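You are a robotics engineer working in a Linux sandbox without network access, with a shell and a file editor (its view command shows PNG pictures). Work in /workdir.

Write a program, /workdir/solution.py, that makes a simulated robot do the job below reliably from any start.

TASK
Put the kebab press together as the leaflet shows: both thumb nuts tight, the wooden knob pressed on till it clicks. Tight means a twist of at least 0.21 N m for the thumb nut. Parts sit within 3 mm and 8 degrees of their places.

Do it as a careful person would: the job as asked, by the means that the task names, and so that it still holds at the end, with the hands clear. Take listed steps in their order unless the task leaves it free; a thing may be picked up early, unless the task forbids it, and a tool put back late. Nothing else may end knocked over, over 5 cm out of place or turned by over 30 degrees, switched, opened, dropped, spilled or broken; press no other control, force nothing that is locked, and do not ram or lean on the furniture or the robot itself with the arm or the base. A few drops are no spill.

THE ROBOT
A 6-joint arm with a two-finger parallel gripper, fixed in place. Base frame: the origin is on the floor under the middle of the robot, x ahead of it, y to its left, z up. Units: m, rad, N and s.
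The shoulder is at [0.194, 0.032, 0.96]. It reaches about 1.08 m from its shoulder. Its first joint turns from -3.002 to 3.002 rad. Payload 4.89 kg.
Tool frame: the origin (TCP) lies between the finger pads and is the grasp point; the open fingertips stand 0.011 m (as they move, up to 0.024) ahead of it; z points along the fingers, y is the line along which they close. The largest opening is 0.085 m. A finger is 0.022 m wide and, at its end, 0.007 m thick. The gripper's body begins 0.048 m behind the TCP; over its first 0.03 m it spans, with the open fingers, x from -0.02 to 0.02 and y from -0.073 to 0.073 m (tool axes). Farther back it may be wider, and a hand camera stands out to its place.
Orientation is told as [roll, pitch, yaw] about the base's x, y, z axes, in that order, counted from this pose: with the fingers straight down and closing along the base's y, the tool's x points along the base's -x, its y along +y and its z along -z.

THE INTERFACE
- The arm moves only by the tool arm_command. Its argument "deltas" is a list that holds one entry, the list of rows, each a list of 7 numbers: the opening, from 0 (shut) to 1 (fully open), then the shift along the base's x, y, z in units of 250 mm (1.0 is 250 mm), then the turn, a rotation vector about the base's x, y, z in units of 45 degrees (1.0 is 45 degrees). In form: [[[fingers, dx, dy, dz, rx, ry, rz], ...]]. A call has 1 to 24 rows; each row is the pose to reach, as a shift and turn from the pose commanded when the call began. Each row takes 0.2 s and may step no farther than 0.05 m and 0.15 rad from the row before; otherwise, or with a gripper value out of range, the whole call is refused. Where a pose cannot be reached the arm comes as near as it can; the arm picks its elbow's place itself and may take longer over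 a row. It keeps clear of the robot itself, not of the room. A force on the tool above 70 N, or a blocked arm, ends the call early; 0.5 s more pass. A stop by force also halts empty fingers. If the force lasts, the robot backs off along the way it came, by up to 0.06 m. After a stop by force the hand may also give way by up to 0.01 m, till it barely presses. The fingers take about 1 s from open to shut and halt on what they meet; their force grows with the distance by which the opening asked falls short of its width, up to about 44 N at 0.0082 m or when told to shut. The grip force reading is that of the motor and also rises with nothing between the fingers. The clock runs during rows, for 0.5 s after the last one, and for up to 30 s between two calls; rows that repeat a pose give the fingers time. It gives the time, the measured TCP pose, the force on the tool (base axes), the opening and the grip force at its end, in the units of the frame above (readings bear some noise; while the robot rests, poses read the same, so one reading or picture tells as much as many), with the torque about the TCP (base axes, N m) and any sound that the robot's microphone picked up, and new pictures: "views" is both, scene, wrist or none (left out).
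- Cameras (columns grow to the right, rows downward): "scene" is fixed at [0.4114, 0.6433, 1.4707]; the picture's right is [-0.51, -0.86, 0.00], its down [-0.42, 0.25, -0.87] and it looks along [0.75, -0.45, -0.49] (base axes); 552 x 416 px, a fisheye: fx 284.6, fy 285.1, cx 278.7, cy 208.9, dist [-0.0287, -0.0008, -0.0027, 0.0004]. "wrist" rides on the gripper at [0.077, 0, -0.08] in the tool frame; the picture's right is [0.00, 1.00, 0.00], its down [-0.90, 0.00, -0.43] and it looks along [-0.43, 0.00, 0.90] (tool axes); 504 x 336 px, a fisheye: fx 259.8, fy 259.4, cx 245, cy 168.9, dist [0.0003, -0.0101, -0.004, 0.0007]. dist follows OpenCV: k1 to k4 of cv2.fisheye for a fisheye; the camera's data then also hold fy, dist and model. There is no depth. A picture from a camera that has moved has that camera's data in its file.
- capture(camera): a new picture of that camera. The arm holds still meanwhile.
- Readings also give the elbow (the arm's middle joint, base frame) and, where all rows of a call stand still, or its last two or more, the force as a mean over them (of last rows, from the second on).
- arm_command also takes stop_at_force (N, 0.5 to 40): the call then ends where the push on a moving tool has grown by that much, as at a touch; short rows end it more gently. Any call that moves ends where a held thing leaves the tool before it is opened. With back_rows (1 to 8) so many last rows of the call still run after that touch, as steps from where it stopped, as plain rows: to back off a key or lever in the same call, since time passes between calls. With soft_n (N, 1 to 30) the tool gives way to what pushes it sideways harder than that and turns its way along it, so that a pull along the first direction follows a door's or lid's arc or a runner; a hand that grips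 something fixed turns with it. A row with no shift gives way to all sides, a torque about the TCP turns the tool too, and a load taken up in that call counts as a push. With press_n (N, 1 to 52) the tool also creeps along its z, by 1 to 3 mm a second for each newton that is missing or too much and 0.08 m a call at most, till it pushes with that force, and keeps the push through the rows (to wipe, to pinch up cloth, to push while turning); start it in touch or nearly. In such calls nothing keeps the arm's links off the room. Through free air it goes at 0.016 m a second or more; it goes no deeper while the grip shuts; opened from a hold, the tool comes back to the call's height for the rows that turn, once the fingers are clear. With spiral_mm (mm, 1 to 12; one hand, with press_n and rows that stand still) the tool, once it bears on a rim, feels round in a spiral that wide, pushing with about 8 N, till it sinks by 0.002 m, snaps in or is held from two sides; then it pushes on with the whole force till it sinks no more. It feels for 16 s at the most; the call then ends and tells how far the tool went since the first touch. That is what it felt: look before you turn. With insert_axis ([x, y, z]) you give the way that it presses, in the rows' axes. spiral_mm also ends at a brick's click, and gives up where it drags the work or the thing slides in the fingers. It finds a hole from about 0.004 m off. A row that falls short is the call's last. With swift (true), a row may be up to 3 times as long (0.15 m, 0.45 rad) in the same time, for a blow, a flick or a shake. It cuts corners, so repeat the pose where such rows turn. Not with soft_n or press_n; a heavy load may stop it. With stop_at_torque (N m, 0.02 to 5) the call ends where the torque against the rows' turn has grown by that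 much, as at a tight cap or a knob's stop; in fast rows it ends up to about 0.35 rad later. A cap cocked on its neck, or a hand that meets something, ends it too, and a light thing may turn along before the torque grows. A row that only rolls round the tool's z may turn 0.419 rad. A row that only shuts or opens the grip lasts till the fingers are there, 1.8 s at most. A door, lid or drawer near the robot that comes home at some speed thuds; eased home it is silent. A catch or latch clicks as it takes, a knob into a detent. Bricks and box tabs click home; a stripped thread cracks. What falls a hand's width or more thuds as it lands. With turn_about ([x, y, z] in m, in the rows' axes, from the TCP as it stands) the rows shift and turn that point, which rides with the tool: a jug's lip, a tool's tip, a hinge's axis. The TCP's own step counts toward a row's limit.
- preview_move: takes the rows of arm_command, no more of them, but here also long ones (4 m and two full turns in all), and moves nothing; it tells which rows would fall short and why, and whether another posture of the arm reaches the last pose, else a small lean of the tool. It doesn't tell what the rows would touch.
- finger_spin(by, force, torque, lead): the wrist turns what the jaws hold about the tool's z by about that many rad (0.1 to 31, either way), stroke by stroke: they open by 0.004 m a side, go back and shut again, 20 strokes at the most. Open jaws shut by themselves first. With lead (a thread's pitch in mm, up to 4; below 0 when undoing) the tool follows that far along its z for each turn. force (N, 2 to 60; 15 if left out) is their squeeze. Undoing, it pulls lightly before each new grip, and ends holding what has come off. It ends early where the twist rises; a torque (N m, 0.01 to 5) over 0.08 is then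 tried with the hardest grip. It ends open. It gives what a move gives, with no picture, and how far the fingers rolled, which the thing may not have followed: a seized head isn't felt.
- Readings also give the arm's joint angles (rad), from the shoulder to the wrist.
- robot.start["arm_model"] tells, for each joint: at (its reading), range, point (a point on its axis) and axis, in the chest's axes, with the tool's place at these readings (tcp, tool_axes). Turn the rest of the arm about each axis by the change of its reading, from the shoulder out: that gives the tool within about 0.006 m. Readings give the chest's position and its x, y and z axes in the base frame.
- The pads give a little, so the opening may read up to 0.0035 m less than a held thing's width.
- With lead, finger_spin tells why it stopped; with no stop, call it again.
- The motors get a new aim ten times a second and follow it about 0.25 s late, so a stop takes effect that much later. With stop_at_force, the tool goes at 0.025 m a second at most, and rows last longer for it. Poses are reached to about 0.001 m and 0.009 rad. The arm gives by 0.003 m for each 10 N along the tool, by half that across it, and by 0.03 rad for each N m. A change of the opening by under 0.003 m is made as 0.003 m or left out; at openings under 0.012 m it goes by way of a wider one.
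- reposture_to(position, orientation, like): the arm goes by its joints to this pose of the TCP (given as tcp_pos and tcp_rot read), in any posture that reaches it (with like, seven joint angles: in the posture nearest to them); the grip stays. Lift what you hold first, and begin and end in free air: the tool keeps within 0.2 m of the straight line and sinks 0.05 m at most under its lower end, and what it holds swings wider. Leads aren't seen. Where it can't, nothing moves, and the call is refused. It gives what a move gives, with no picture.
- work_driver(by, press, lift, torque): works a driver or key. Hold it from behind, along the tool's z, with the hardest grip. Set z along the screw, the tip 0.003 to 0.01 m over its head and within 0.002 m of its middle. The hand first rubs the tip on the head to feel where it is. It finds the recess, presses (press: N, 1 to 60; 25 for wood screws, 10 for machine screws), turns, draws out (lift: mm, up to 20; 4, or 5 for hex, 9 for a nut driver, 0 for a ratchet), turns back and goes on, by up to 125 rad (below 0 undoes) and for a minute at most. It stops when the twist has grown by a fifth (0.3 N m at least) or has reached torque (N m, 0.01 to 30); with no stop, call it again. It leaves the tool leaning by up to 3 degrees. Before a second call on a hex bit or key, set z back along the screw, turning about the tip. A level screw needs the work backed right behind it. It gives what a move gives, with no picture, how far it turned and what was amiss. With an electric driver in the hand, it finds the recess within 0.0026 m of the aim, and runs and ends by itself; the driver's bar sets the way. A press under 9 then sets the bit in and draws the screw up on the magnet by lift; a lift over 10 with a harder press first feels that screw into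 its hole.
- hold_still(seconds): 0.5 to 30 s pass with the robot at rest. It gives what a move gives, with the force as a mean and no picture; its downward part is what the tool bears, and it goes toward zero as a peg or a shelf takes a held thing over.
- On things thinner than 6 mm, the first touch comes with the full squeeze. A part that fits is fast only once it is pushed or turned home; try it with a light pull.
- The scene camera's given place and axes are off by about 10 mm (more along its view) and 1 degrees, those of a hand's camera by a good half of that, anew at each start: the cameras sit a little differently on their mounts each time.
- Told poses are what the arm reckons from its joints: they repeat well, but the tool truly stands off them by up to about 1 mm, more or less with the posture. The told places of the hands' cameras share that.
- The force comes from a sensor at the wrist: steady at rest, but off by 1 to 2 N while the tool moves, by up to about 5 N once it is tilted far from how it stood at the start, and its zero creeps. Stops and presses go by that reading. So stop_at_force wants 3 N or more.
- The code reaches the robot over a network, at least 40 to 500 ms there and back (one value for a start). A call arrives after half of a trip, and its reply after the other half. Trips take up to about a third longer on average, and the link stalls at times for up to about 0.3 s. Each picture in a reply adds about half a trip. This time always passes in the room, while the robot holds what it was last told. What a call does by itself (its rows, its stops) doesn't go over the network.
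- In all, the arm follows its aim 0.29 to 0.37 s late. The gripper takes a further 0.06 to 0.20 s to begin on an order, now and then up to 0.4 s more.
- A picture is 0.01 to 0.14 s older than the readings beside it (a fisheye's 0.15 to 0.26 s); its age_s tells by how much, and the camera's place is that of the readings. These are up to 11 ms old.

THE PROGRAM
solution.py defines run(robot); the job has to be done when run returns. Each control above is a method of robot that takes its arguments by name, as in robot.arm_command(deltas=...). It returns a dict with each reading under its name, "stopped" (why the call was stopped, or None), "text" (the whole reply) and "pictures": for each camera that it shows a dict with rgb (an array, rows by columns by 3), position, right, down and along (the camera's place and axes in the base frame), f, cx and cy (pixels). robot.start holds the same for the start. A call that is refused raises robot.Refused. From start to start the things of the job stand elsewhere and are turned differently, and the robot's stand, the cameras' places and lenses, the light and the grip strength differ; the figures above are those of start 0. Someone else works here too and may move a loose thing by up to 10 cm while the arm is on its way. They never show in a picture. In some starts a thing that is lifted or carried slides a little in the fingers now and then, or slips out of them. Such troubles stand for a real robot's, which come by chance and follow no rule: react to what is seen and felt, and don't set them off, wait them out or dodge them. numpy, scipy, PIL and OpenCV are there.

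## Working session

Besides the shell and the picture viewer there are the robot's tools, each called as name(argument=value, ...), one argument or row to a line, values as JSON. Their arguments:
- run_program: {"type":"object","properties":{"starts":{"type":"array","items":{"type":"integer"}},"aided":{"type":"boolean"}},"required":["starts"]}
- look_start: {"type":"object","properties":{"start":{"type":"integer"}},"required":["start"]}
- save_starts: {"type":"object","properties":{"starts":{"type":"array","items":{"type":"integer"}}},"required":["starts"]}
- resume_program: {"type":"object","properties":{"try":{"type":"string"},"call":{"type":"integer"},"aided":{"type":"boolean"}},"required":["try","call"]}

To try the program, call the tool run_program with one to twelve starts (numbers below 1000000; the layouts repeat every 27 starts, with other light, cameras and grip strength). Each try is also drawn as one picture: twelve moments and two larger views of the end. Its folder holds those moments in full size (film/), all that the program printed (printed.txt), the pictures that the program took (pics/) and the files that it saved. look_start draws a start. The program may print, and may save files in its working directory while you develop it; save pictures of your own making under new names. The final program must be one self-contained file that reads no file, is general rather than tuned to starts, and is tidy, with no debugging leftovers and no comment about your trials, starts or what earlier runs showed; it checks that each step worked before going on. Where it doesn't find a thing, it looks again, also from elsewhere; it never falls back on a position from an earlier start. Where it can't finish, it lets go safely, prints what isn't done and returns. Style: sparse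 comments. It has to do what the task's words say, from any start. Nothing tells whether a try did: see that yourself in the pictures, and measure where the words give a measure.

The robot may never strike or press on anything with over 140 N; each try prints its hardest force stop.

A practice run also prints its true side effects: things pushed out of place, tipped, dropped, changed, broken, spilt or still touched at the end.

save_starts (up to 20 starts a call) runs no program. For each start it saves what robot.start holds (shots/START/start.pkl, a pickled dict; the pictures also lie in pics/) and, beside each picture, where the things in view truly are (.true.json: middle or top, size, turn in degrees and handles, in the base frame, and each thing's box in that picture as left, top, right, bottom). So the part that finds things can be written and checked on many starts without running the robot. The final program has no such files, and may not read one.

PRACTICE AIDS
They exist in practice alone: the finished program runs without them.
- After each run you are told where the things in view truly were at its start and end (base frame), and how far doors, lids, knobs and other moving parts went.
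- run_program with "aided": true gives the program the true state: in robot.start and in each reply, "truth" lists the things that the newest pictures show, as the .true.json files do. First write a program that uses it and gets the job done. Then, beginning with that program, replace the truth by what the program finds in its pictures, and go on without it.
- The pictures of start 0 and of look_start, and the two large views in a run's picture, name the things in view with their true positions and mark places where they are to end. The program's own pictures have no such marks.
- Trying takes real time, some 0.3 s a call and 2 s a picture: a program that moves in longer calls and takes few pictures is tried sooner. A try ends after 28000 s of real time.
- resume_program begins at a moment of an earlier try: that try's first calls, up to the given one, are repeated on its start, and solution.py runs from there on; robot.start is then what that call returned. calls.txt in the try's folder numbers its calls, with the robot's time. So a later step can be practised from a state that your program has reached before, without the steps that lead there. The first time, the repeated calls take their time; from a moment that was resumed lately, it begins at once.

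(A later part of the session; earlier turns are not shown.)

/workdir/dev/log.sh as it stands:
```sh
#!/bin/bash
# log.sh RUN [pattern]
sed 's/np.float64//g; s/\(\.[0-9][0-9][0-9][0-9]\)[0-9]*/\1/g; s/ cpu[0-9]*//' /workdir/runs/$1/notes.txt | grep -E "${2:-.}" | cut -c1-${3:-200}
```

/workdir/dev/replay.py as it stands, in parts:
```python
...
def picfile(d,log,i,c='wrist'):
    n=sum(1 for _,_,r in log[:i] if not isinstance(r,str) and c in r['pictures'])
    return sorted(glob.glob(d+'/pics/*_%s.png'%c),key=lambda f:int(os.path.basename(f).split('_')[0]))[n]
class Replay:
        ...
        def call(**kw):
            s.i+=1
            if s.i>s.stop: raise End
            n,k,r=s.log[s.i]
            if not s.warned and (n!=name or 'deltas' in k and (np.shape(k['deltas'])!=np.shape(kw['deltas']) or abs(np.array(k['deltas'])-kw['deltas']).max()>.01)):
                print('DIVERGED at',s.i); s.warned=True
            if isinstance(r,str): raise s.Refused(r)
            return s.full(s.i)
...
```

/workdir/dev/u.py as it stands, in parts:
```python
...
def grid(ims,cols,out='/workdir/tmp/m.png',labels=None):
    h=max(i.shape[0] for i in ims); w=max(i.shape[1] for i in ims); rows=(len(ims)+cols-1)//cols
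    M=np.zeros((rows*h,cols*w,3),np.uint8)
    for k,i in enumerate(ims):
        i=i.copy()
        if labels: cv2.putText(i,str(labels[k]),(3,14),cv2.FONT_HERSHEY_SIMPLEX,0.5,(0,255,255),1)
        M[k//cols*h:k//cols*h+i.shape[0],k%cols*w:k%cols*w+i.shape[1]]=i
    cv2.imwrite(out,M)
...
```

run_program(
  starts=[17,9,4,6,8,11,14,16],
  aided=true,
)

```text
start 17: the program ran to its end; ended at 1822 s after 599 calls; force stops 0; side effects: none; picture: runs/018_start17/film.png
truly, at the start (base frame, m): press stand middle [0.868, -0.274, 0.849], turned 131.0 degrees; steel dish middle [0.692, -0.136, 0.764], turned 78.0 degrees; black spacer middle [0.814, -0.09, 0.781], turned 7.0 degrees; black spacer middle [0.933, 0.023, 0.781], turned 47.0 degrees; wide yoke middle [1.05, -0.117, 0.772], turned -135.0 degrees; brass nozzle middle [0.612, -0.272, 0.78], turned -135.0 degrees; steel barrel middle [0.77, -0.482, 0.789], turned -89.0 degrees; white piston middle [0.605, -0.535, 0.814], turned 129.0 degrees; red crossbar middle [0.983, -0.049, 0.773], turned -135.0 degrees; thumb nut middle [0.586, -0.349, 0.76], turned -107.0 degrees; thumb nut middle [0.663, -0.568, 0.76], turned -15.0 degrees; wooden knob middle [0.41, -0.385, 0.77], turned -116.0 degrees
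truly, at the end (base frame, m): press stand middle [0.809, -0.278, 0.849], turned 128.0 degrees; steel dish middle [0.81, -0.28, 0.782], turned -105.0 degrees; black spacer middle [0.765, -0.222, 0.799], turned 20.0 degrees; black spacer middle [0.854, -0.335, 0.799], turned 37.0 degrees; wide yoke middle [0.876, -0.206, 0.758], turned 130.0 degrees; brass nozzle middle [0.611, -0.272, 0.78], turned -135.0 degrees; steel barrel middle [0.77, -0.481, 0.789], turned -89.0 degrees; white piston middle [0.605, -0.534, 0.814], turned 129.0 degrees; red crossbar middle [0.983, -0.049, 0.773], turned -135.0 degrees; green collar middle [0.961, 0.083, 0.76], turned 37.0 degrees; thumb nut middle [0.586, -0.348, 0.76], turned -107.0 degrees; thumb nut middle [0.662, -0.568, 0.76], turned -15.0 degrees; wooden knob middle [0.41, -0.384, 0.77], turned -116.0 degrees; blue prep board middle [0.795, -0.23, 0.746], turned -135.0 degrees; white nozzle holder middle [0.611, -0.272, 0.765], turned -135.0 degrees; leaflet middle [1.051, -0.477, 0.873], turned -132.0 degrees
Mishap: the dish does not go in.
Mishap: the fingers met something on their way to the yoke.
Mishap: the yoke cannot be put there as it is held.
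Mishap: there is no way to grip the yoke.
Mishap: there is no way to grip the yoke.
Mishap: there is no way to grip the yoke.
Mishap: there is no way to grip the yoke.
Mishap: there is no way to grip the yoke.
Mishap: there is no way to grip the yoke.
Not done: yoke, nozzle, barrel, piston, crossbar, thumb nut, thumb nut, collar, knob

start 9: the program ran to its end; ended at 3966 s after 1066 calls; force stops 0; side effects: none; picture: runs/018_start9/film.png
truly, at the start (base frame, m): press stand middle [0.868, -0.235, 0.849], turned -73.0 degrees; steel dish middle [0.704, -0.214, 0.764], turned -173.0 degrees; black spacer middle [0.646, -0.006, 0.781], turned -147.0 degrees; black spacer middle [0.677, -0.088, 0.781], turned -13.0 degrees; wide yoke middle [0.875, 0.068, 0.772], turned -90.0 degrees; brass nozzle middle [0.675, -0.352, 0.78], turned -90.0 degrees; steel barrel middle [0.794, -0.435, 0.789], turned -163.0 degrees; white piston middle [0.837, -0.539, 0.814], turned -115.0 degrees; red crossbar middle [0.78, 0.068, 0.773], turned -90.0 degrees; green collar middle [0.594, -0.168, 0.755], turned -18.0 degrees; thumb nut middle [0.661, -0.518, 0.76], turned -77.0 degrees; thumb nut middle [0.726, -0.512, 0.76], turned -68.0 degrees; wooden knob middle [0.702, -0.611, 0.77], turned 134.0 degrees; blue prep board middle [0.775, -0.192, 0.746], turned -90.0 degrees; white nozzle holder middle [0.675, -0.352, 0.765], turned -90.0 degrees
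truly, at the end (base frame, m): press stand middle [0.851, -0.235, 0.849], turned -83.0 degrees; steel dish middle [0.781, -0.288, 0.777], turned 113.0 degrees; black spacer middle [0.646, -0.006, 0.781], turned -147.0 degrees; black spacer middle [0.677, -0.088, 0.781], turned -13.0 degrees; wide yoke middle [0.875, 0.068, 0.772], turned -90.0 degrees; brass nozzle middle [0.675, -0.352, 0.78], turned -90.0 degrees; steel barrel middle [0.794, -0.435, 0.789], turned -163.0 degrees; white piston middle [0.837, -0.539, 0.814], turned -115.0 degrees; red crossbar middle [0.78, 0.068, 0.773], turned -90.0 degrees; green collar middle [0.594, -0.168, 0.755], turned -18.0 degrees; thumb nut middle [0.661, -0.518, 0.76], turned -77.0 degrees; thumb nut middle [0.726, -0.512, 0.76], turned -68.0 degrees; wooden knob middle [0.702, -0.611, 0.77], turned 134.0 degrees
Mishap: the stand is not in sight.
Mishap: the dish slipped.
Cannot set the part down: the dish slipped.
Mishap: the dish is no longer there.
Mishap: the dish is not in sight.
Mishap: the dish is no longer there.
Mishap: the dish is no longer there.
Mishap: the dish is no longer there.
Mishap: the dish is no longer there.
Mishap: the dish is not in sight.
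Not done: dish, spacer, spacer, yoke, nozzle, barrel, piston, crossbar, thumb nut, thumb nut, collar, knob

start 4: the program ran to its end; ended at 1554 s after 452 calls; force stops 0; side effects: none; picture: runs/018_start4/film.png
truly, at the start (base frame, m): press stand middle [0.813, -0.26, 0.849], turned -151.0 degrees; steel dish middle [0.583, -0.24, 0.764], turned 114.0 degrees; black spacer middle [0.564, -0.007, 0.781], turned -62.0 degrees; black spacer middle [0.673, 0.107, 0.781], turned -17.0 degrees; wide yoke middle [0.823, 0.004, 0.772], turned -90.0 degrees; brass nozzle middle [0.619, -0.414, 0.78], turned -90.0 degrees; steel barrel middle [0.727, -0.437, 0.789], turned -113.0 degrees; white piston middle [0.861, -0.407, 0.814], turned 108.0 degrees; red crossbar middle [0.728, 0.005, 0.773], turned -90.0 degrees; green collar middle [0.562, -0.062, 0.76], turned 155.0 degrees; thumb nut middle [0.607, -0.565, 0.76], turned 7.0 degrees; thumb nut middle [0.727, -0.583, 0.76], turned 144.0 degrees; wooden knob middle [0.751, -0.669, 0.77], turned -27.0 degrees; white plate rest middle [0.778, 0.005, 0.759], turned -90.0 degrees
truly, at the end (base frame, m): press stand middle [0.813, -0.26, 0.849], turned -151.0 degrees; steel dish middle [0.812, -0.261, 0.782], turned 112.0 degrees; black spacer middle [0.749, -0.294, 0.799], turned -80.0 degrees; wide yoke middle [0.813, -0.259, 0.834], turned -152.0 degrees; steel barrel middle [0.813, -0.26, 0.877], turned -99.0 degrees; white piston middle [0.813, -0.26, 0.914], turned 107.0 degrees; red crossbar middle [0.813, -0.26, 0.922], turned -151.0 degrees; green collar middle [0.812, -0.26, 0.937], turned 125.0 degrees; thumb nut middle [0.876, -0.225, 0.937], turned -134.0 degrees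; thumb nut middle [0.749, -0.294, 0.937], turned -91.0 degrees; wooden knob middle [0.813, -0.26, 0.983], turned 4.0 degrees; blue prep board middle [0.721, -0.255, 0.746], turned -90.0 degrees; leaflet middle [1.088, -0.264, 0.873], turned -92.0 degrees; white nozzle holder middle [0.619, -0.414, 0.765], turned -90.0 degrees
Mishap: the crossbar slipped.
Cannot set the part down: the crossbar slipped.
Mishap: the thumb nut is no longer there.
Mishap: the thumb nut is no longer there.
Mishap: the thumb nut slipped.
Cannot set the part down: the thumb nut slipped.
Mishap: the collar slipped.
Cannot set the part down: the collar slipped.

start 6: the program ran to its end; ended at 5864 s after 1532 calls; force stops 0; side effects: none; picture: runs/018_start6/film.png
truly, at the start (base frame, m): press stand middle [0.708, -0.2, 0.849], turned -90.0 degrees; steel dish middle [0.549, -0.244, 0.764], turned 31.0 degrees; black spacer middle [0.578, -0.142, 0.781], turned -178.0 degrees; black spacer middle [0.506, 0.137, 0.781], turned 80.0 degrees; wide yoke middle [0.775, 0.061, 0.772], turned -90.0 degrees; brass nozzle middle [0.579, -0.361, 0.78], turned -90.0 degrees; steel barrel middle [0.83, -0.333, 0.789], turned -65.0 degrees; white piston middle [0.617, -0.507, 0.814], turned -150.0 degrees; red crossbar middle [0.68, 0.06, 0.773], turned -90.0 degrees; green collar middle [0.763, -0.063, 0.76], turned -22.0 degrees; thumb nut middle [0.825, -0.417, 0.76], turned 46.0 degrees; thumb nut middle [0.687, -0.509, 0.76], turned -44.0 degrees; wooden knob middle [0.773, -0.557, 0.77], turned -166.0 degrees; white nozzle holder middle [0.579, -0.361, 0.765], turned -90.0 degrees
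truly, at the end (base frame, m): press stand middle [0.708, -0.2, 0.849], turned -90.0 degrees; steel dish middle [0.706, -0.201, 0.782], turned 44.0 degrees; black spacer middle [0.708, -0.273, 0.799], turned 171.0 degrees; black spacer middle [0.707, -0.128, 0.799], turned 41.0 degrees; wide yoke middle [0.708, -0.201, 0.834], turned -90.0 degrees; brass nozzle middle [0.708, -0.2, 0.832], turned -45.0 degrees; steel barrel middle [0.766, -0.257, 0.807], turned -70.0 degrees; white piston middle [0.617, -0.507, 0.814], turned -150.0 degrees; red crossbar middle [0.68, 0.06, 0.773], turned -90.0 degrees; green collar middle [0.763, -0.063, 0.76], turned -22.0 degrees; thumb nut middle [0.825, -0.417, 0.76], turned 46.0 degrees; thumb nut middle [0.687, -0.509, 0.76], turned -44.0 degrees; wooden knob middle [0.773, -0.557, 0.77], turned -166.0 degrees; blue prep board middle [0.678, -0.2, 0.746], turned -90.0 degrees; white nozzle holder middle [0.579, -0.361, 0.765], turned -90.0 degrees
Mishap: the barrel slipped.
Cannot set the part down: the barrel slipped.
Mishap: the barrel cannot be made out.
Mishap: the barrel cannot be made out.
Mishap: the barrel is not in sight.
Mishap: the barrel cannot be made out.
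Mishap: the barrel is no longer there.
Mishap: the barrel cannot be made out.
Mishap: the barrel cannot be made out.
Not done: barrel, piston, crossbar, thumb nut, thumb nut, collar, knob

start 8: the program ran to its end; ended at 4704 s after 1047 calls; force stops 0; side effects: none; picture: runs/018_start8/film.png
truly, at the start (base frame, m): press stand middle [0.559, 0.404, 0.849], turned -103.0 degrees; steel dish middle [0.415, 0.276, 0.764], turned -44.0 degrees; black spacer middle [0.264, 0.384, 0.781], turned 115.0 degrees; black spacer middle [0.358, 0.363, 0.781], turned 103.0 degrees; wide yoke middle [0.393, 0.631, 0.772], turned -46.0 degrees; brass nozzle middle [0.54, 0.19, 0.78], turned -46.0 degrees; steel barrel middle [0.599, 0.115, 0.789], turned -157.0 degrees; white piston middle [0.703, 0.183, 0.814], turned 133.0 degrees; red crossbar middle [0.324, 0.565, 0.773], turned -46.0 degrees; green collar middle [0.247, 0.53, 0.76], turned 64.0 degrees; thumb nut middle [0.728, 0.252, 0.76], turned 154.0 degrees; thumb nut middle [0.696, 0.089, 0.76], turned -126.0 degrees; wooden knob middle [0.784, 0.122, 0.77], turned -29.0 degrees; white nozzle holder middle [0.54, 0.19, 0.765], turned -46.0 degrees; blue prep board middle [0.501, 0.374, 0.746], turned -46.0 degrees
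truly, at the end (base frame, m): press stand middle [0.559, 0.404, 0.849], turned -103.0 degrees; steel dish middle [0.557, 0.404, 0.782], turned -37.0 degrees; black spacer middle [0.575, 0.473, 0.799], turned 92.0 degrees; black spacer middle [0.543, 0.333, 0.799], turned 97.0 degrees; wide yoke middle [0.559, 0.403, 0.834], turned 77.0 degrees; brass nozzle middle [1.079, 0.612, 0.76], turned 51.0 degrees; steel barrel middle [0.599, 0.115, 0.789], turned -157.0 degrees; white piston middle [0.703, 0.183, 0.814], turned 133.0 degrees; red crossbar middle [0.324, 0.565, 0.773], turned -46.0 degrees; green collar middle [0.247, 0.53, 0.76], turned 64.0 degrees; thumb nut middle [0.728, 0.252, 0.76], turned 154.0 degrees; thumb nut middle [0.696, 0.089, 0.76], turned -126.0 degrees; wooden knob middle [0.784, 0.122, 0.77], turned -29.0 degrees; folded red t-shirt middle [-0.039, 0.916, 0.771], turned -44.0 degrees; folded grey t-shirt middle [-0.035, 0.926, 0.75], turned -46.0 degrees; white plate rest middle [0.36, 0.6, 0.759], turned -46.0 degrees
Mishap: the nozzle slipped.
Cannot set the part down: the nozzle slipped.
Mishap: the nozzle is not in sight.
Mishap: the nozzle is not in sight.
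Mishap: the nozzle is not in sight.
Mishap: the nozzle is not in sight.
Mishap: the nozzle is not in sight.
Mishap: the nozzle is not in sight.
Mishap: the nozzle is not in sight.
Not done: nozzle, barrel, piston, crossbar, thumb nut, thumb nut, collar, knob

start 11: the program ran to its end; ended at 2902 s after 857 calls; force stops 0; side effects: none; picture: runs/018_start11/film.png
truly, at the start (base frame, m): press stand middle [0.705, -0.25, 0.849], turned -90.0 degrees; steel dish middle [0.563, -0.25, 0.764], turned -90.0 degrees; black spacer middle [0.597, -0.106, 0.781], turned -63.0 degrees; black spacer middle [0.784, -0.107, 0.781], turned 10.0 degrees; wide yoke middle [0.775, 0.01, 0.772], turned -90.0 degrees; brass nozzle middle [0.575, -0.41, 0.78], turned -90.0 degrees; steel barrel middle [0.836, -0.323, 0.789], turned 36.0 degrees; white piston middle [0.6, -0.563, 0.814], turned -20.0 degrees; red crossbar middle [0.68, 0.01, 0.773], turned -90.0 degrees; green collar middle [0.614, 0.092, 0.76], turned 172.0 degrees; thumb nut middle [0.814, -0.571, 0.76], turned 156.0 degrees; thumb nut middle [0.665, -0.415, 0.76], turned 176.0 degrees; wooden knob middle [0.745, -0.634, 0.77], turned -169.0 degrees; white nozzle holder middle [0.575, -0.41, 0.765], turned -90.0 degrees; blue prep board middle [0.675, -0.25, 0.746], turned -90.0 degrees
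truly, at the end (base frame, m): press stand middle [0.705, -0.25, 0.849], turned -90.0 degrees; steel dish middle [0.705, -0.249, 0.782], turned -72.0 degrees; black spacer middle [0.705, -0.322, 0.799], turned -79.0 degrees; black spacer middle [0.705, -0.178, 0.799], turned -61.0 degrees; wide yoke middle [0.705, -0.25, 0.834], turned -90.0 degrees; steel barrel middle [0.705, -0.25, 0.877], turned 36.0 degrees; white piston middle [0.706, -0.25, 0.914], turned 10.0 degrees; red crossbar middle [0.706, -0.251, 0.922], turned -90.0 degrees; green collar middle [0.706, -0.25, 0.937], turned 140.0 degrees; thumb nut middle [0.705, -0.178, 0.937], turned 102.0 degrees; thumb nut middle [0.705, -0.322, 0.937], turned -85.0 degrees; wooden knob middle [0.706, -0.25, 0.983], turned -154.0 degrees; blue prep board middle [0.675, -0.25, 0.746], turned -90.0 degrees; white nozzle holder middle [0.575, -0.41, 0.765], turned -90.0 degrees; leaflet middle [1.036, -0.271, 0.873], turned -99.0 degrees
Mishap: the spacer slipped.
Cannot set the part down: the spacer slipped.
Mishap: the spacer cannot be made out.
Mishap: the spacer is no longer there.
Mishap: the spacer slipped.
Cannot set the part down: the spacer slipped.
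Mishap: the nozzle slipped.
Cannot set the part down: the nozzle slipped.
Mishap: the crossbar slipped.
Cannot set the part down: the crossbar slipped.

start 14: the program ran to its end; ended at 732 s after 220 calls; force stops 0; side effects: none; picture: runs/018_start14/film.png
truly, at the start (base frame, m): press stand middle [0.355, -0.569, 0.849], turned -134.0 degrees; steel dish middle [0.183, -0.483, 0.764], turned -142.0 degrees; black spacer middle [0.483, -0.198, 0.781], turned 91.0 degrees; black spacer middle [0.484, -0.562, 0.781], turned 141.0 degrees; wide yoke middle [0.585, -0.429, 0.772], turned -134.0 degrees; brass nozzle middle [0.15, -0.594, 0.78], turned -134.0 degrees; steel barrel middle [0.338, -0.783, 0.789], turned -124.0 degrees; white piston middle [0.27, -0.733, 0.814], turned 172.0 degrees; red crossbar middle [0.517, -0.364, 0.773], turned -134.0 degrees; green collar middle [0.391, -0.332, 0.76], turned 29.0 degrees; thumb nut middle [0.124, -0.725, 0.76], turned 72.0 degrees; thumb nut middle [0.268, -0.841, 0.76], turned -160.0 degrees; wooden knob middle [0.014, -0.831, 0.77], turned -48.0 degrees; blue prep board middle [0.333, -0.548, 0.746], turned -134.0 degrees; white nozzle holder middle [0.15, -0.594, 0.765], turned -134.0 degrees; white plate rest middle [0.553, -0.398, 0.759], turned -134.0 degrees
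truly, at the end (base frame, m): press stand middle [0.355, -0.569, 0.849], turned -134.0 degrees; steel dish middle [0.337, -0.445, 0.772], turned 46.0 degrees; black spacer middle [0.483, -0.198, 0.781], turned 91.0 degrees; black spacer middle [0.484, -0.562, 0.781], turned 141.0 degrees; wide yoke middle [0.585, -0.429, 0.772], turned -134.0 degrees; brass nozzle middle [0.15, -0.594, 0.78], turned -134.0 degrees; steel barrel middle [0.338, -0.783, 0.789], turned -124.0 degrees; white piston middle [0.27, -0.733, 0.814], turned 172.0 degrees; red crossbar middle [0.517, -0.364, 0.773], turned -134.0 degrees; green collar middle [0.391, -0.332, 0.76], turned 29.0 degrees; thumb nut middle [0.124, -0.725, 0.76], turned 72.0 degrees; thumb nut middle [0.268, -0.841, 0.76], turned -160.0 degrees; wooden knob middle [0.014, -0.831, 0.77], turned -48.0 degrees; white nozzle holder middle [0.15, -0.594, 0.765], turned -134.0 degrees; blue prep board middle [0.333, -0.548, 0.746], turned -134.0 degrees
Mishap: the dish slipped.
Cannot set the part down: the dish slipped.
Mishap: no free way.
Mishap: no free way.
Mishap: no free way.
Mishap: the arm fell short.
Mishap: the arm fell short.
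Mishap: the arm fell short.
Mishap: the arm fell short.
Not done: dish, spacer, spacer, yoke, nozzle, barrel, piston, crossbar, thumb nut, thumb nut, collar, knob
The hand is not drawn back: the arm fell short.

start 16: the program ran to its end; ended at 1113 s after 397 calls; force stops 0; side effects: none; picture: runs/018_start16/film.png
truly, at the start (base frame, m): press stand middle [0.785, -0.353, 0.849], turned 72.0 degrees; steel dish middle [0.623, -0.215, 0.764], turned 122.0 degrees; black spacer middle [0.895, 0.002, 0.781], turned -59.0 degrees; black spacer middle [0.809, -0.121, 0.781], turned -179.0 degrees; wide yoke middle [0.99, -0.184, 0.772], turned -135.0 degrees; brass nozzle middle [0.551, -0.337, 0.78], turned -135.0 degrees; steel barrel middle [0.629, -0.47, 0.789], turned -47.0 degrees; white piston middle [0.585, -0.574, 0.814], turned 44.0 degrees; red crossbar middle [0.923, -0.116, 0.773], turned -135.0 degrees; green collar middle [0.871, 0.075, 0.76], turned -55.0 degrees; thumb nut middle [0.493, -0.462, 0.76], turned -103.0 degrees; thumb nut middle [0.537, -0.497, 0.76], turned -122.0 degrees; wooden knob middle [0.466, -0.363, 0.77], turned -90.0 degrees; white nozzle holder middle [0.551, -0.337, 0.765], turned -135.0 degrees; blue prep board middle [0.735, -0.296, 0.746], turned -135.0 degrees; white plate rest middle [0.958, -0.152, 0.759], turned -135.0 degrees
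truly, at the end (base frame, m): press stand middle [0.785, -0.353, 0.849], turned 72.0 degrees; steel dish middle [0.784, -0.353, 0.782], turned 118.0 degrees; black spacer middle [0.763, -0.421, 0.799], turned -97.0 degrees; wide yoke middle [0.785, -0.352, 0.834], turned -108.0 degrees; steel barrel middle [0.784, -0.353, 0.877], turned -35.0 degrees; white piston middle [0.785, -0.352, 0.914], turned 57.0 degrees; red crossbar middle [0.785, -0.353, 0.922], turned -108.0 degrees; green collar middle [0.871, 0.075, 0.76], turned -55.0 degrees; thumb nut middle [0.493, -0.462, 0.76], turned -103.0 degrees; thumb nut middle [0.537, -0.497, 0.76], turned -122.0 degrees; wooden knob middle [0.466, -0.363, 0.77], turned -90.0 degrees; yellow napkin middle [0.49, -0.905, 0.758], its own corners [[0.451, -0.9, 0.741], [0.434, -0.799, 0.753], [0.522, -0.978, 0.758], [0.512, -1.02, 0.741]], 20% lying open
Mishap: the nozzle slipped.
Cannot set the part down: the nozzle slipped.
Mishap: no free way.
Mishap: the crossbar does not go in.
Mishap: the arm was stopped in row 9: the arm was blocked (forearm on something outside).
Mishap: the arm was stopped in row 4: the arm was blocked (forearm on something outside).
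Mishap: the arm was stopped in row 3: the arm was blocked.
Mishap: the arm was stopped in row 3: the arm was blocked.
Mishap: the arm was stopped in row 3: the arm was blocked.
Mishap: the arm was stopped in row 3: the arm was blocked (forearm on something outside).
Mishap: the arm was stopped in row 3: the arm was blocked (forearm on something outside).
Not done: crossbar, thumb nut, thumb nut, collar, knob
The hand is not drawn back: the arm was stopped in row 3: the arm was blocked (forearm on something outside).
```

```bash
cd /workdir; dev/log.sh 018_start16 'DROP|TROUBLE|locate|seek|move|== |SPIRAL|SLID' 170 | tail -n +14 | head -40; dev/log.sh 018_start16 . 200 | grep -A14 '== crossbar' | head -40
```

```text
[28 108s] == dish ((0.3735), (0.2747), (0,))
[44 148s] == spacer ((0.2194), (0.0698), (0,))
[62 185s] == spacer ((0.2193), (0.0687), (0,))
[82 227s] == yoke ((0.0970), (0.1459), (0,))
[100 264s] == nozzle ((0.1117), (0.0010), (0,))
[108 280s] DROP nozzle [ 0.5496 -0.3382  0.9012]
[110 284s] TROUBLE the nozzle slipped
[110 284s] TROUBLE in empty_hand the nozzle slipped
[134 346s] locate 0.52 nozzle [ 0.5496 -0.3378  0.78  ] t0 err[-0.4 -0.8 -0. ] tt0
[134 346s] == nozzle ((0.1113), (0.0011), (0,))
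[148 382s] SPIRAL 60.1 [-0.1453  0.2186] F[0.2, 0.7, 0.0] M[-0.04, -0.03, -0.01] w0.0500 stopped in row 2: it sank and bears again, or is held from two sides; the command
[152 388s] == barrel ((4.3260e-06), (0.0004), (0,))
[168 422s] == piston ((6.1743e-05), (0.0008), (0,))
[175 437s] TROUBLE no free way
[203 511s] == piston ((0.0010), (0.0007), (0,))
[224 562s] == crossbar ((0.2056), (0.0057), (0,))
[249 614s] TROUBLE the crossbar does not go in
[275 683s] locate 0.19 crossbar [ 0.9271 -0.5276  0.773 ] t0 err[ 142.1 -174.6 -149. ] tt0
[294 766s] seek 0.2 crossbar [ 0.9472 -0.5532  0.773 ] t0 err[ 162.2 -200.2 -149. ] tt0
[303 796s] locate 0.07 crossbar [ 1.1568 -0.3397  0.747 ] t0 err[ 371.8   13.3 -175. ] tt0
[325 872s] TROUBLE the arm was stopped in row 9: the arm was blocked (forearm on something outside)
[342 924s] locate 0.11 crossbar [ 0.9456 -0.0993  0.773 ] t0 err[ 160.6  253.7 -149. ] tt0
[351 965s] seek 0.16 crossbar [ 0.8913 -0.4978  0.747 ] t0 err[ 106.3 -144.8 -175. ] tt0
[360 1004s] locate 0.03 crossbar [ 0.8373 -0.6698  0.747 ] t0 err[  52.3 -316.8 -175. ] tt0
[391 1105s] TROUBLE the arm was stopped in row 4: the arm was blocked (forearm on something outside)
[392 1106s] TROUBLE the arm was stopped in row 3: the arm was blocked
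[393 1107s] TROUBLE the arm was stopped in row 3: the arm was blocked
[394 1108s] TROUBLE the arm was stopped in row 3: the arm was blocked
[395 1109s] TROUBLE the arm was stopped in row 3: the arm was blocked (forearm on something outside)
[396 1111s] TROUBLE the arm was stopped in row 3: the arm was blocked (forearm on something outside)
[224 562s] == crossbar ((0.2056), (0.0057), (0,))
[226 569s] confirm 0.49 crossbar [ 0.9219 -0.1172  0.7752] t1 err[-1.1 -1.2  2.2] tt0
[229 575s] gripped 0.0338 [-0.2692 -0.3227 -0.8221] [-0.4  0.   0.4]
[230 576s] bias 0.56 [-0.6  0.2  1.8  2.7  0.9 -1.4] crossbar [ 0.9223 -0.1167  0.7736] t179 err[-0.7 -0.7  0.6] tt0
[233 584s] held  0.54 0.55 [-0.   0.   0.1 -0.  -3.4  0. ] crossbar [ 0.7838 -0.353   0.9958] t180 err[-0.2 -1.   2.8] tt2
[233 584s] red 19 1.0
[235 588s] entry 225 at 221.2 off [-0.0958  0.3853] F[0.1, -0.4, -1.1] M[0.02, 0.03, 0.01] w0.0338  
[237 591s] entry 194 at 189.9 off [0.3974 0.0221] F[0.3, -0.3, -1.5] M[-0.01, 0.05, -0.03] w0.0338  
[239 594s] down at 166.2 F[0.0, 0.0, 0.9] M[-0.01, -0.02, 0.01] w0.0338 stopped in row 5: touch 
[242 600s] held  0.47 0.47 [0.  0.  0.1 0.  0.8 0. ] crossbar [ 0.7836 -0.353   0.9956] t180 err[-0.4 -1.   2.6] tt1
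[242 600s] red 19 1.0
[244 604s] entry 225 at 220.6 off [-0.3517 -0.429 ] F[-0.1, 0.0, -1.3] M[0.0, 0.0, 0.01] w0.0338  
[246 607s] entry 194 at 189.5 off [-0.3891 -0.0761] F[-0.2, 0.2, -1.4] M[-0.06, 0.01, 0.0] w0.0338  
[248 610s] down at 166.2 F[0.1, -0.2, 0.7] M[-0.09, 0.03, 0.01] w0.0338 stopped in row 4: touch 
[249 614s] TROUBLE the crossbar does not go in
```

```bash
cd /workdir && for s in 17 14; do echo == $s; dev/log.sh 018_start$s 'DROP|TROUBLE|locate|seek|move|== |SPIRAL|SLID|drag|entry|down at' 170 | tail -n +14 | head -32; done
```

```text
== 17
[28 111s] drag [-0.0568  0.0218  0.    ] 0.9561
[32 132s] dragged F[11.0, -17.1, -1.9] M[-0.17, -0.24, -0.27] w0.0127  
[57 205s] == dish ((0.3793), (0.2884), (0,))
[70 246s] entry 21 at 21.5 off [-0.2962  0.2429] F[-1.3, 0.4, 1.1] M[-0.07, -0.13, 0.07] w0.0047 stopped in row 4: touch 
[71 253s] SPIRAL 21.6 [-3.3941 -1.3573] F[1.0, 0.0, 1.5] M[-0.14, -0.08, 0.07] w0.0047 stopped in row 2: it sank and bears again, or is held from two sides; the commanded
[74 257s] held SLID 0.36 0.46 [-0.7  0.   0.2 -0.  53.3  0. ] dish [ 0.829  -0.2534  0.7968] t3 err[-0.   0.6  1.8] tt2
[78 264s] entry 21 at 20.1 off [-0.2768 -0.0439] F[-0.5, -0.1, 0.3] M[0.02, -0.04, 0.06] w0.0047 stopped in row 4: touch 
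[79 282s] SPIRAL 21.4 [-1.5653  2.0501] F[0.9, -1.3, 4.6] M[-0.21, -0.19, 0.02] w0.0047  
[80 283s] TROUBLE the dish does not go in
[84 298s] held SLID 0.27 0.41 [-1.5 -0.   2.8  0.  82.3  0. ] dish [ 0.7125 -0.3729  0.811 ] t75 err[ 1.5  0.1 -2. ] tt74
[112 376s] locate 0.39 dish [ 0.7418 -0.3971  0.7635] t0 err[ 0.8 -1.1 -0.5] tt0
[112 376s] == dish ((0.3801), (0.3524), (0,))
[124 414s] entry 21 at 18.3 off [-0.3719 -0.3311] F[-2.4, 1.2, 2.6] M[-0.06, -0.35, -0.06] w0.0047  
[125 416s] down at 18.3 F[-1.9, 0.6, 0.8] M[-0.05, -0.23, -0.05] w0.0047 stopped in row 2: touch 
[128 421s] == spacer ((0.2200), (0.0691), (0,))
[139 447s] entry 194 at 190.5 off [ 0.3765 -0.6374] F[0.2, -0.6, -0.6] M[0.07, 0.02, -0.02] w0.0249  
[141 451s] entry 163 at 159.1 off [-0.0741 -0.2459] F[0.2, -0.4, -0.5] M[0.06, 0.04, 0.0] w0.0249  
[143 456s] down at 83.5 F[-0.1, -1.2, -0.8] M[0.12, 0.02, -0.03] w0.0249  
[146 462s] == spacer ((0.2202), (0.0691), (0,))
[158 490s] entry 194 at 189.9 off [ 0.3296 -0.1182] F[-1.0, -0.4, -0.3] M[0.03, -0.14, 0.05] w0.0249  
[160 493s] entry 163 at 159.0 off [0.031  0.2527] F[-0.9, -0.2, -0.2] M[-0.01, -0.13, 0.04] w0.0249  
[162 499s] down at 82.8 F[-0.5, -0.1, -0.1] M[-0.02, -0.12, 0.04] w0.0249  
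[165 504s] == yoke ((0.4985), (0.3748), (-0.06, 0.06))
[169 515s] TROUBLE the fingers met something on their way to the yoke
[193 582s] drag [-0.01   0.004  0.   ] 0.9523
[197 599s] dragged F[17.9, -17.2, -1.0] M[-0.12, 0.21, -0.01] w0.0127  
[222 674s] == yoke ((0.5101), (0.3802), (-0.06, 0.06))
[232 702s] held SLID 0.17 0.3 [ 1.   0.  -4.2 -0.  25.8 -0. ] yoke [ 0.8139 -0.2658  0.9671] t179 err[-1.1  2.2  1.1] tt4
[236 709s] entry 194 at 196.2 off [-0.1397 -0.1543] F[0.8, -0.9, -2.6] M[-0.03, 0.05, -0.03] w0.0583 stopped in row 4: touch 
[237 716s] SPIRAL 181.8 [2.5721 1.04  ] F[1.4, -2.2, -2.8] M[0.0, -0.03, 0.05] w0.0580 stopped in row 2: it sank and bears again, or is held from two sides; the commanded
[238 717s] entry 163 at 182.0 off [2.7603 0.6475] F[1.4, -1.2, -2.0] M[-0.07, -0.04, 0.04] w0.0580 stopped in row 3: touch 
[239 727s] SPIRAL 176.5 [ 5.8554 -1.5984] F[1.2, -1.5, -3.1] M[-0.07, -0.04, 0.06] w0.0580 stopped in row 2: it sank and bears again, or is held from two sides; the comma
== 14
[31 124s] == dish ((0.3710), (0.2732), (0,))
[39 150s] DROP dish [ 0.2334 -0.4787  1.0404]
[41 154s] TROUBLE the dish slipped
[41 154s] TROUBLE in empty_hand the dish slipped
[68 231s] locate 0.4 dish [ 0.2518 -0.5218  0.7635] t0 err[ 0.8  0.2 -0.5] tt0
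[68 231s] == dish ((0.3652), (0.3427), (0,))
[75 255s] TROUBLE no free way
[79 270s] held SLID 0.32 0.42 [-1.4 -0.   2.   0.  -5.4 -0. ] dish [ 0.3041 -0.4357  0.8116] t75 err[ 1.1 -0.7 -2.4] tt75
[110 364s] locate 0.43 dish [ 0.3246 -0.4474  0.7635] t0 err[ 0.6  0.6 -0.5] tt0
[110 364s] == dish ((0.3668), (0.3499), (0,))
[117 390s] TROUBLE no free way
[148 488s] == dish ((0.3649), (0.3431), (0,))
[155 511s] TROUBLE no free way
[159 527s] held SLID 0.34 0.44 [ -0.2  -0.    1.7   0.  -13.9   0. ] dish [ 0.3177 -0.421   0.8114] t75 err[ 0.7 -0.  -1.6] tt75
[188 615s] locate 0.3 dish [ 0.3345 -0.4345  0.7635] t0 err[-2.5 10.5 -8.5] tt15
[198 660s] seek 0.31 dish [ 0.3319 -0.4354  0.7635] t0 err[-5.1  9.6 -8.5] tt15
[204 680s] locate 0.25 dish [ 0.3361 -0.4433  0.7635] t0 err[-0.9  1.7 -8.5] tt15
[204 680s] seek 0.21 dish [ 0.3189 -0.7758  0.7635] t0 err[ -18.1 -330.8   -8.5] tt15
[212 710s] locate 0.29 dish [ 0.3223 -0.4977  0.7635] t0 err[-14.7 -52.7  -8.5] tt15
[212 710s] seek 0.19 dish [-0.0238 -0.6161  0.7515] t0 err[-360.8 -171.1  -20.5] tt15
[216 728s] TROUBLE the arm fell short
[217 729s] TROUBLE the arm fell short
[218 730s] TROUBLE the arm fell short
[219 731s] TROUBLE the arm fell short
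```

```bash
cd /workdir/dev && export OMP_NUM_THREADS=1 OPENBLAS_NUM_THREADS=1 && cat > calls.py <<'E'
"""calls.py RUN a b"""
import json,sys,numpy as np
np.set_printoptions(precision=3,suppress=True,linewidth=200)
L=json.load(open('/workdir/runs/%s/log.json'%sys.argv[1]))
for i in range(int(sys.argv[2]),min(len(L),int(sys.argv[3])+1)):
    n,k,r=L[i]
    if isinstance(r,str): print(i,'REFUSED',r[:150]); continue
    d=np.array(k['deltas'][0]) if 'deltas' in k else np.zeros((1,7))
    print(i,len(d),d[-1,1:4]*.25,'->',r['tcp_pos'],r['tcp_rot'],'q',np.array(r['joint angles'])[[0,1,3,4,5,6]],'F',r['force'],'w',r['width'],(r['stopped'] or '')[:70])
E
python3 calls.py 018_start16 322 327; python3 calls.py 018_start16 388 393; python3 calls.py 018_start14 212 218; python3 - <<'E'
import json
L=json.load(open('/workdir/runs/018_start14/log.json')); print(L[216][2]['text'][:900])
L=json.load(open('/workdir/runs/018_start16/log.json')); print(L[391][2]['text'][:900]); print(L[0][2]['pictures']['scene']['position'])
E
```

```text
322 7 [-0.001  0.001  0.001] -> [0.349, -0.7337, 0.9917] [-0.286, 0.152, 1.328] q [-1.431  0.592  1.279  2.121  1.361 -2.756] F [-0.2, 1.3, -0.8] w 0.0475 
323 2 [0. 0. 0.] -> [0.3489, -0.7337, 0.9917] [-0.286, 0.152, 1.328] q [-1.431  0.592  1.279  2.121  1.361 -2.754] F [-0.1, 1.0, -0.5] w 0.0475 
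324 22 [ 0.019 -0.049 -0.001] -> [0.3682, -0.7824, 0.991] [0.231, -0.089, -1.379] q [-1.424  0.819  0.834  1.731  1.337 -0.047] F [-0.5, 0.6, -0.6] w 0.0475 
325 22 [ 0.012 -0.012 -0.007] -> [0.3853, -0.7802, 0.9902] [0.199, 0.152, -2.148] q [-1.407  0.871  0.73   1.625  1.323  0.761] F [-0.6, 0.6, -0.5] w 0.0475 stopped in row 9: the arm was blocked (forearm on something outside); 
326 4 [-0.012 -0.001  0.048] -> [0.3729, -0.7813, 1.0382] [0.199, 0.152, -2.148] q [-1.422  0.866  0.614  1.501  1.321  0.744] F [-0.1, 0.9, -0.7] w 0.0475 
327 2 [0. 0. 0.] -> [0.373, -0.7812, 1.0381] [0.199, 0.152, -2.148] q [-1.422  0.866  0.614  1.501  1.321  0.744] F [-0.2, 0.5, -0.8] w 0.0475 
388 7 [-0.     0.     0.001] -> [0.3563, -0.7381, 0.9967] [-0.251, 0.101, 1.175] q [-1.407  0.621  1.201  2.042  1.412 -2.578] F [-0.6, 0.7, -1.0] w 0.0475 
389 2 [0. 0. 0.] -> [0.3563, -0.7382, 0.9967] [-0.251, 0.101, 1.175] q [-1.407  0.621  1.201  2.042  1.412 -2.578] F [-0.5, 0.7, -1.0] w 0.0475 
390 22 [ 0.016 -0.058  0.004] -> [0.3722, -0.7966, 1.0006] [0.213, -0.058, -1.372] q [-1.415  0.897  0.654  1.6    1.356 -0.045] F [-0.3, 0.6, -0.5] w 0.0475 
391 22 [ 0.007 -0.007 -0.008] -> [0.3757, -0.7977, 1.0014] [0.222, -0.006, -1.573] q [-1.414  0.913  0.625  1.578  1.353  0.164] F [-0.8, 0.8, -0.2] w 0.0475 stopped in row 4: the arm was blocked (forearm on something outside); 
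392 4 [-0.011  0.     0.049] -> [0.3748, -0.797, 1.0129] [0.222, -0.007, -1.573] q [-1.414  0.909  0.6    1.552  1.353  0.162] F [-0.6, 0.3, -0.5] w 0.0475 stopped in row 3: the arm was blocked; the commanded pose is now the m
393 4 [-0.011  0.     0.049] -> [0.3736, -0.7963, 1.0237] [0.222, -0.007, -1.573] q [-1.415  0.908  0.576  1.525  1.353  0.161] F [-0.1, 0.3, -0.5] w 0.0475 stopped in row 3: the arm was blocked; the commanded pose is now the m
212 2 [0. 0. 0.] -> [0.3083, -0.7857, 0.8822] [0.074, -0.213, 0.211] q [-1.487  0.944  0.834  1.677  1.37  -1.717] F [1.3, -1.1, -1.1] w 0.0188 
213 22 [-0.258  0.105  0.082] -> [0.0501, -0.6808, 0.9648] [-0.078, -0.075, -2.131] q [-1.747  0.476  1.45   1.967  1.672  0.384] F [-0.1, -0.4, -1.2] w 0.0188 
214 11 [-0.061  0.064 -0.094] -> [-0.011, -0.6166, 0.8705] [-0.024, -0.218, -2.864] q [-1.824  0.456  1.787  2.334  1.772  1.033] F [-0.3, -0.7, -0.4] w 0.0188 
215 2 [0. 0. 0.] -> [-0.011, -0.6166, 0.8707] [-0.024, -0.218, -2.864] q [-1.824  0.456  1.787  2.332  1.772  1.033] F [-0.3, -0.7, -0.2] w 0.0188 
216 14 [-0.016  0.012 -0.001] -> [-0.0194, -0.6099, 0.8675] [0.002, -0.141, -2.232] q [-1.902  0.419  1.859  2.412  1.614  0.328] F [0.3, -0.9, -1.5] w 0.0188 
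217 3 [0.004 0.006 0.05 ] -> [-0.0193, -0.6098, 0.8674] [0.002, -0.141, -2.234] q [-1.902  0.419  1.859  2.412  1.614  0.328] F [0.1, -0.5, -1.3] w 0.0188 
218 3 [0.004 0.006 0.05 ] -> [-0.0193, -0.6098, 0.8674] [0.002, -0.141, -2.234] q [-1.902  0.419  1.859  2.412  1.614  0.328] F [0.1, -0.7, -1.5] w 0.0188 
clock: 727.9
tcp_pos: [-0.0194, -0.6099, 0.8675]
tcp_rot: [0.002, -0.141, -2.232]
force: [0.3, -0.9, -1.5]
moment: [0.09, 0.05, 0.0]
width: 0.0188
grasp_force: 0.1
joint angles: [-1.902, 0.419, 0.0, 1.859, 2.412, 1.614, 0.328]
elbow: [0.01, -0.1662, 1.3481]
out of reach, approached as far as the arm can: row 6 (row 6: the arm would meet the robot's body; short by 0.002 m and 0.122 rad)
joints allow a turn about the tool's z of: [2.618, -3.316]
chest position: [-0.0001, -0.0001, 0.96]
chest axes: [[1.0, 0.0, 0.0], [0.0, 1.0, 0.0], [0.0, 0.0, 1.0]]
clock: 1105.1
tcp_pos: [0.3757, -0.7977, 1.0014]
tcp_rot: [0.222, -0.006, -1.573]
force: [-0.8, 0.8, -0.2]
moment: [-0.09, -0.11, -0.03]
width: 0.0475
grasp_force: 0.0
joint angles: [-1.414, 0.913, 0.0, 0.625, 1.578, 1.353, 0.164]
elbow: [0.1201, -0.331, 1.22]
joints allow a turn about the tool's z of: [2.793, -3.142]
the forearm leant on something, up to 47 N
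chest position: [-0.0, 0.0003, 0.9598]
chest axes: [[1.0, -0.0001, -0.0001], [0.0001, 1.0, -0.0005], [0.0001, 0.0005, 1.0]]
hardest press of base, trunk or arm so far: 37 N
stops so far: 2
stopped in row 4: the arm was blocked (forearm on something outside); the commanded pose is now the measured one
[0.4103, -0.6392, 1.3159]
```

View /workdir/runs/018_start16/film.png

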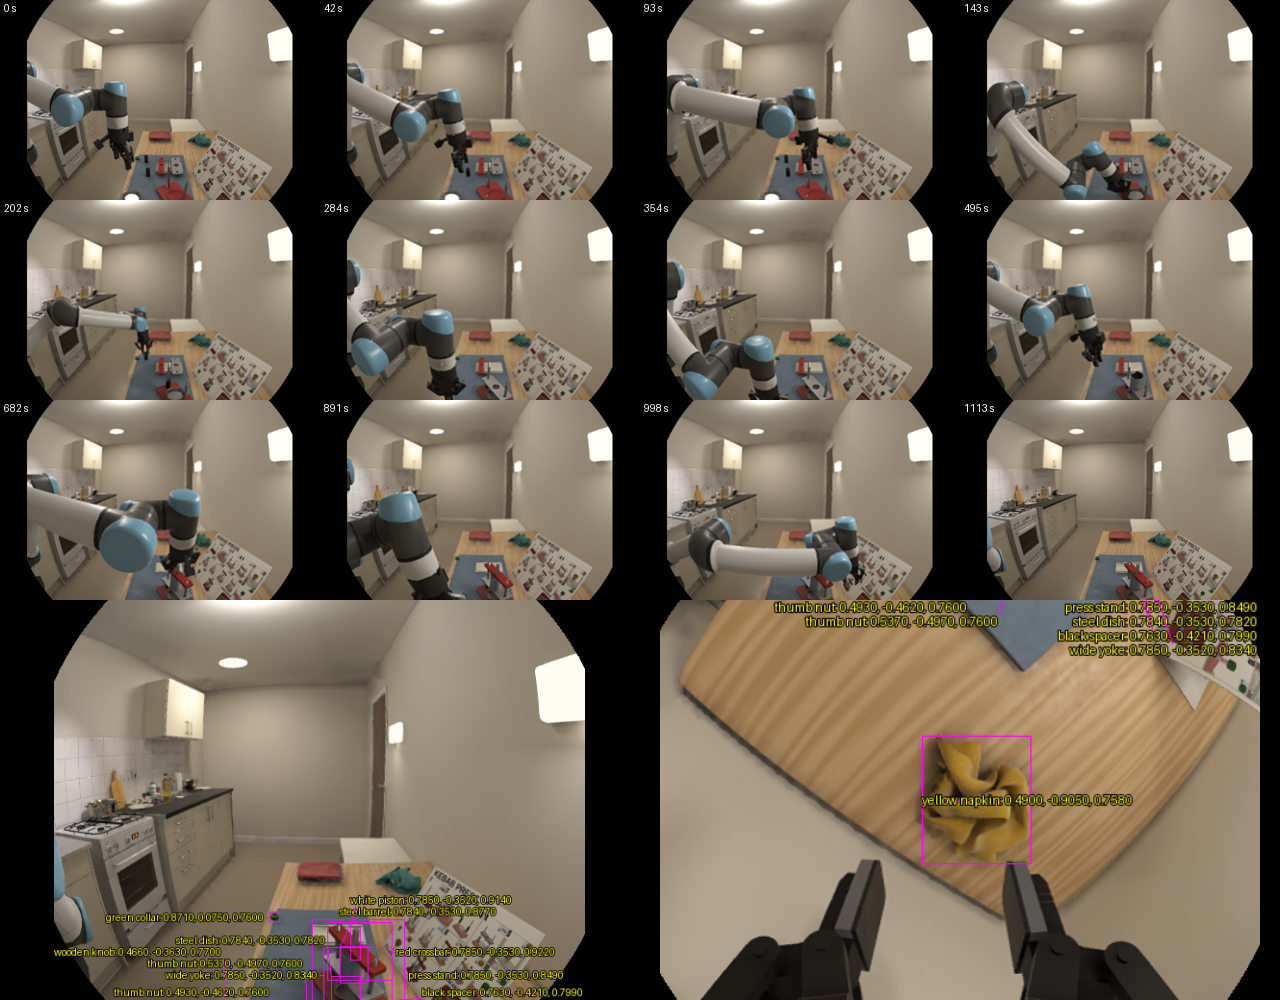

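```bash
cd /workdir/dev && export OMP_NUM_THREADS=1 OPENBLAS_NUM_THREADS=1 && cat > pics.py <<'E'
"""pics.py RUN call,call.. | a-b"""
from replay import *
d='/workdir/runs/'+sys.argv[1]; log=json.load(open(d+'/log.json'))
has=[i for i,(n,k,r) in enumerate(log) if not isinstance(r,str) and 'wrist' in r['pictures']]
calls=[i for i in has if int(sys.argv[2].split('-')[0])<=i<=int(sys.argv[2].split('-')[1])] if '-' in sys.argv[2] else [int(c) for c in sys.argv[2].split(',')]
grid([cv2.imread(picfile(d,log,i)) for i in calls],4 if len(calls)>4 else 2,labels=calls)
E
python3 pics.py 018_start16 378-389; python3 - <<'E'
import json,glob,numpy as np
np.set_printoptions(precision=2,suppress=True)
for s in range(27):
    j=json.load(open('/workdir/shots/%d/pics/000_scene.json'%s)); print(s,np.array(j['position']),np.array(j['along']),end=' | ' if s%3<2 else '\n')
E
```

```text
0 [0.41 0.64 1.47] [ 0.75 -0.45 -0.49] | 1 [ 0.23 -0.65  1.47] [ 0.73  0.24 -0.64] | 2 [ 0.4  -0.65  1.46] [-0.24  0.11 -0.96]
3 [ 0.06 -0.5   1.31] [ 0.8  -0.14 -0.58] | 4 [ 0.23 -0.49  1.47] [ 0.57  0.68 -0.47] | 5 [0.4  0.49 1.32] [ 0.21 -0.97  0.08]
6 [0.41 0.5  1.47] [ 0.66 -0.26 -0.7 ] | 7 [0.41 0.5  1.31] [ 0.44 -0.28 -0.86] | 8 [0.4  0.64 1.46] [-0.25 -0.39 -0.89]
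9 [ 0.41 -0.65  1.47] [ 0.63  0.3  -0.72] | 10 [ 0.41 -0.5   1.31] [ 0.74  0.29 -0.6 ] | 11 [0.23 0.5  1.31] [ 0.54 -0.17 -0.82]
12 [ 0.41 -0.64  1.47] [ 0.4   0.46 -0.79] | 13 [0.41 0.65 1.31] [ 0.62 -0.33 -0.71] | 14 [0.39 0.49 1.31] [-0.65 -0.53 -0.55]
15 [0.41 0.64 1.47] [ 0.82 -0.37 -0.44] | 16 [ 0.41 -0.64  1.32] [ 0.68  0.71 -0.16] | 17 [ 0.41 -0.64  1.31] [ 0.68  0.64 -0.37]
18 [0.21 0.49 1.47] [-0.34 -0.71 -0.62] | 19 [ 0.22 -0.64  1.31] [ 0.26  0.64 -0.73] | 20 [ 0.23 -0.65  1.47] [ 0.74  0.2  -0.64]
21 [ 0.06 -0.65  1.3 ] [ 0.37  0.01 -0.93] | 22 [ 0.41 -0.64  1.31] [ 0.61  0.75 -0.27] | 23 [0.39 0.64 1.47] [-0.48 -0.59 -0.65]
24 [ 0.41 -0.65  1.3 ] [ 0.49  0.18 -0.85] | 25 [0.39 0.49 1.47] [-0.37 -0.43 -0.82] | 26 [ 0.22 -0.49  1.31] [ 0.19  0.96 -0.22]
```

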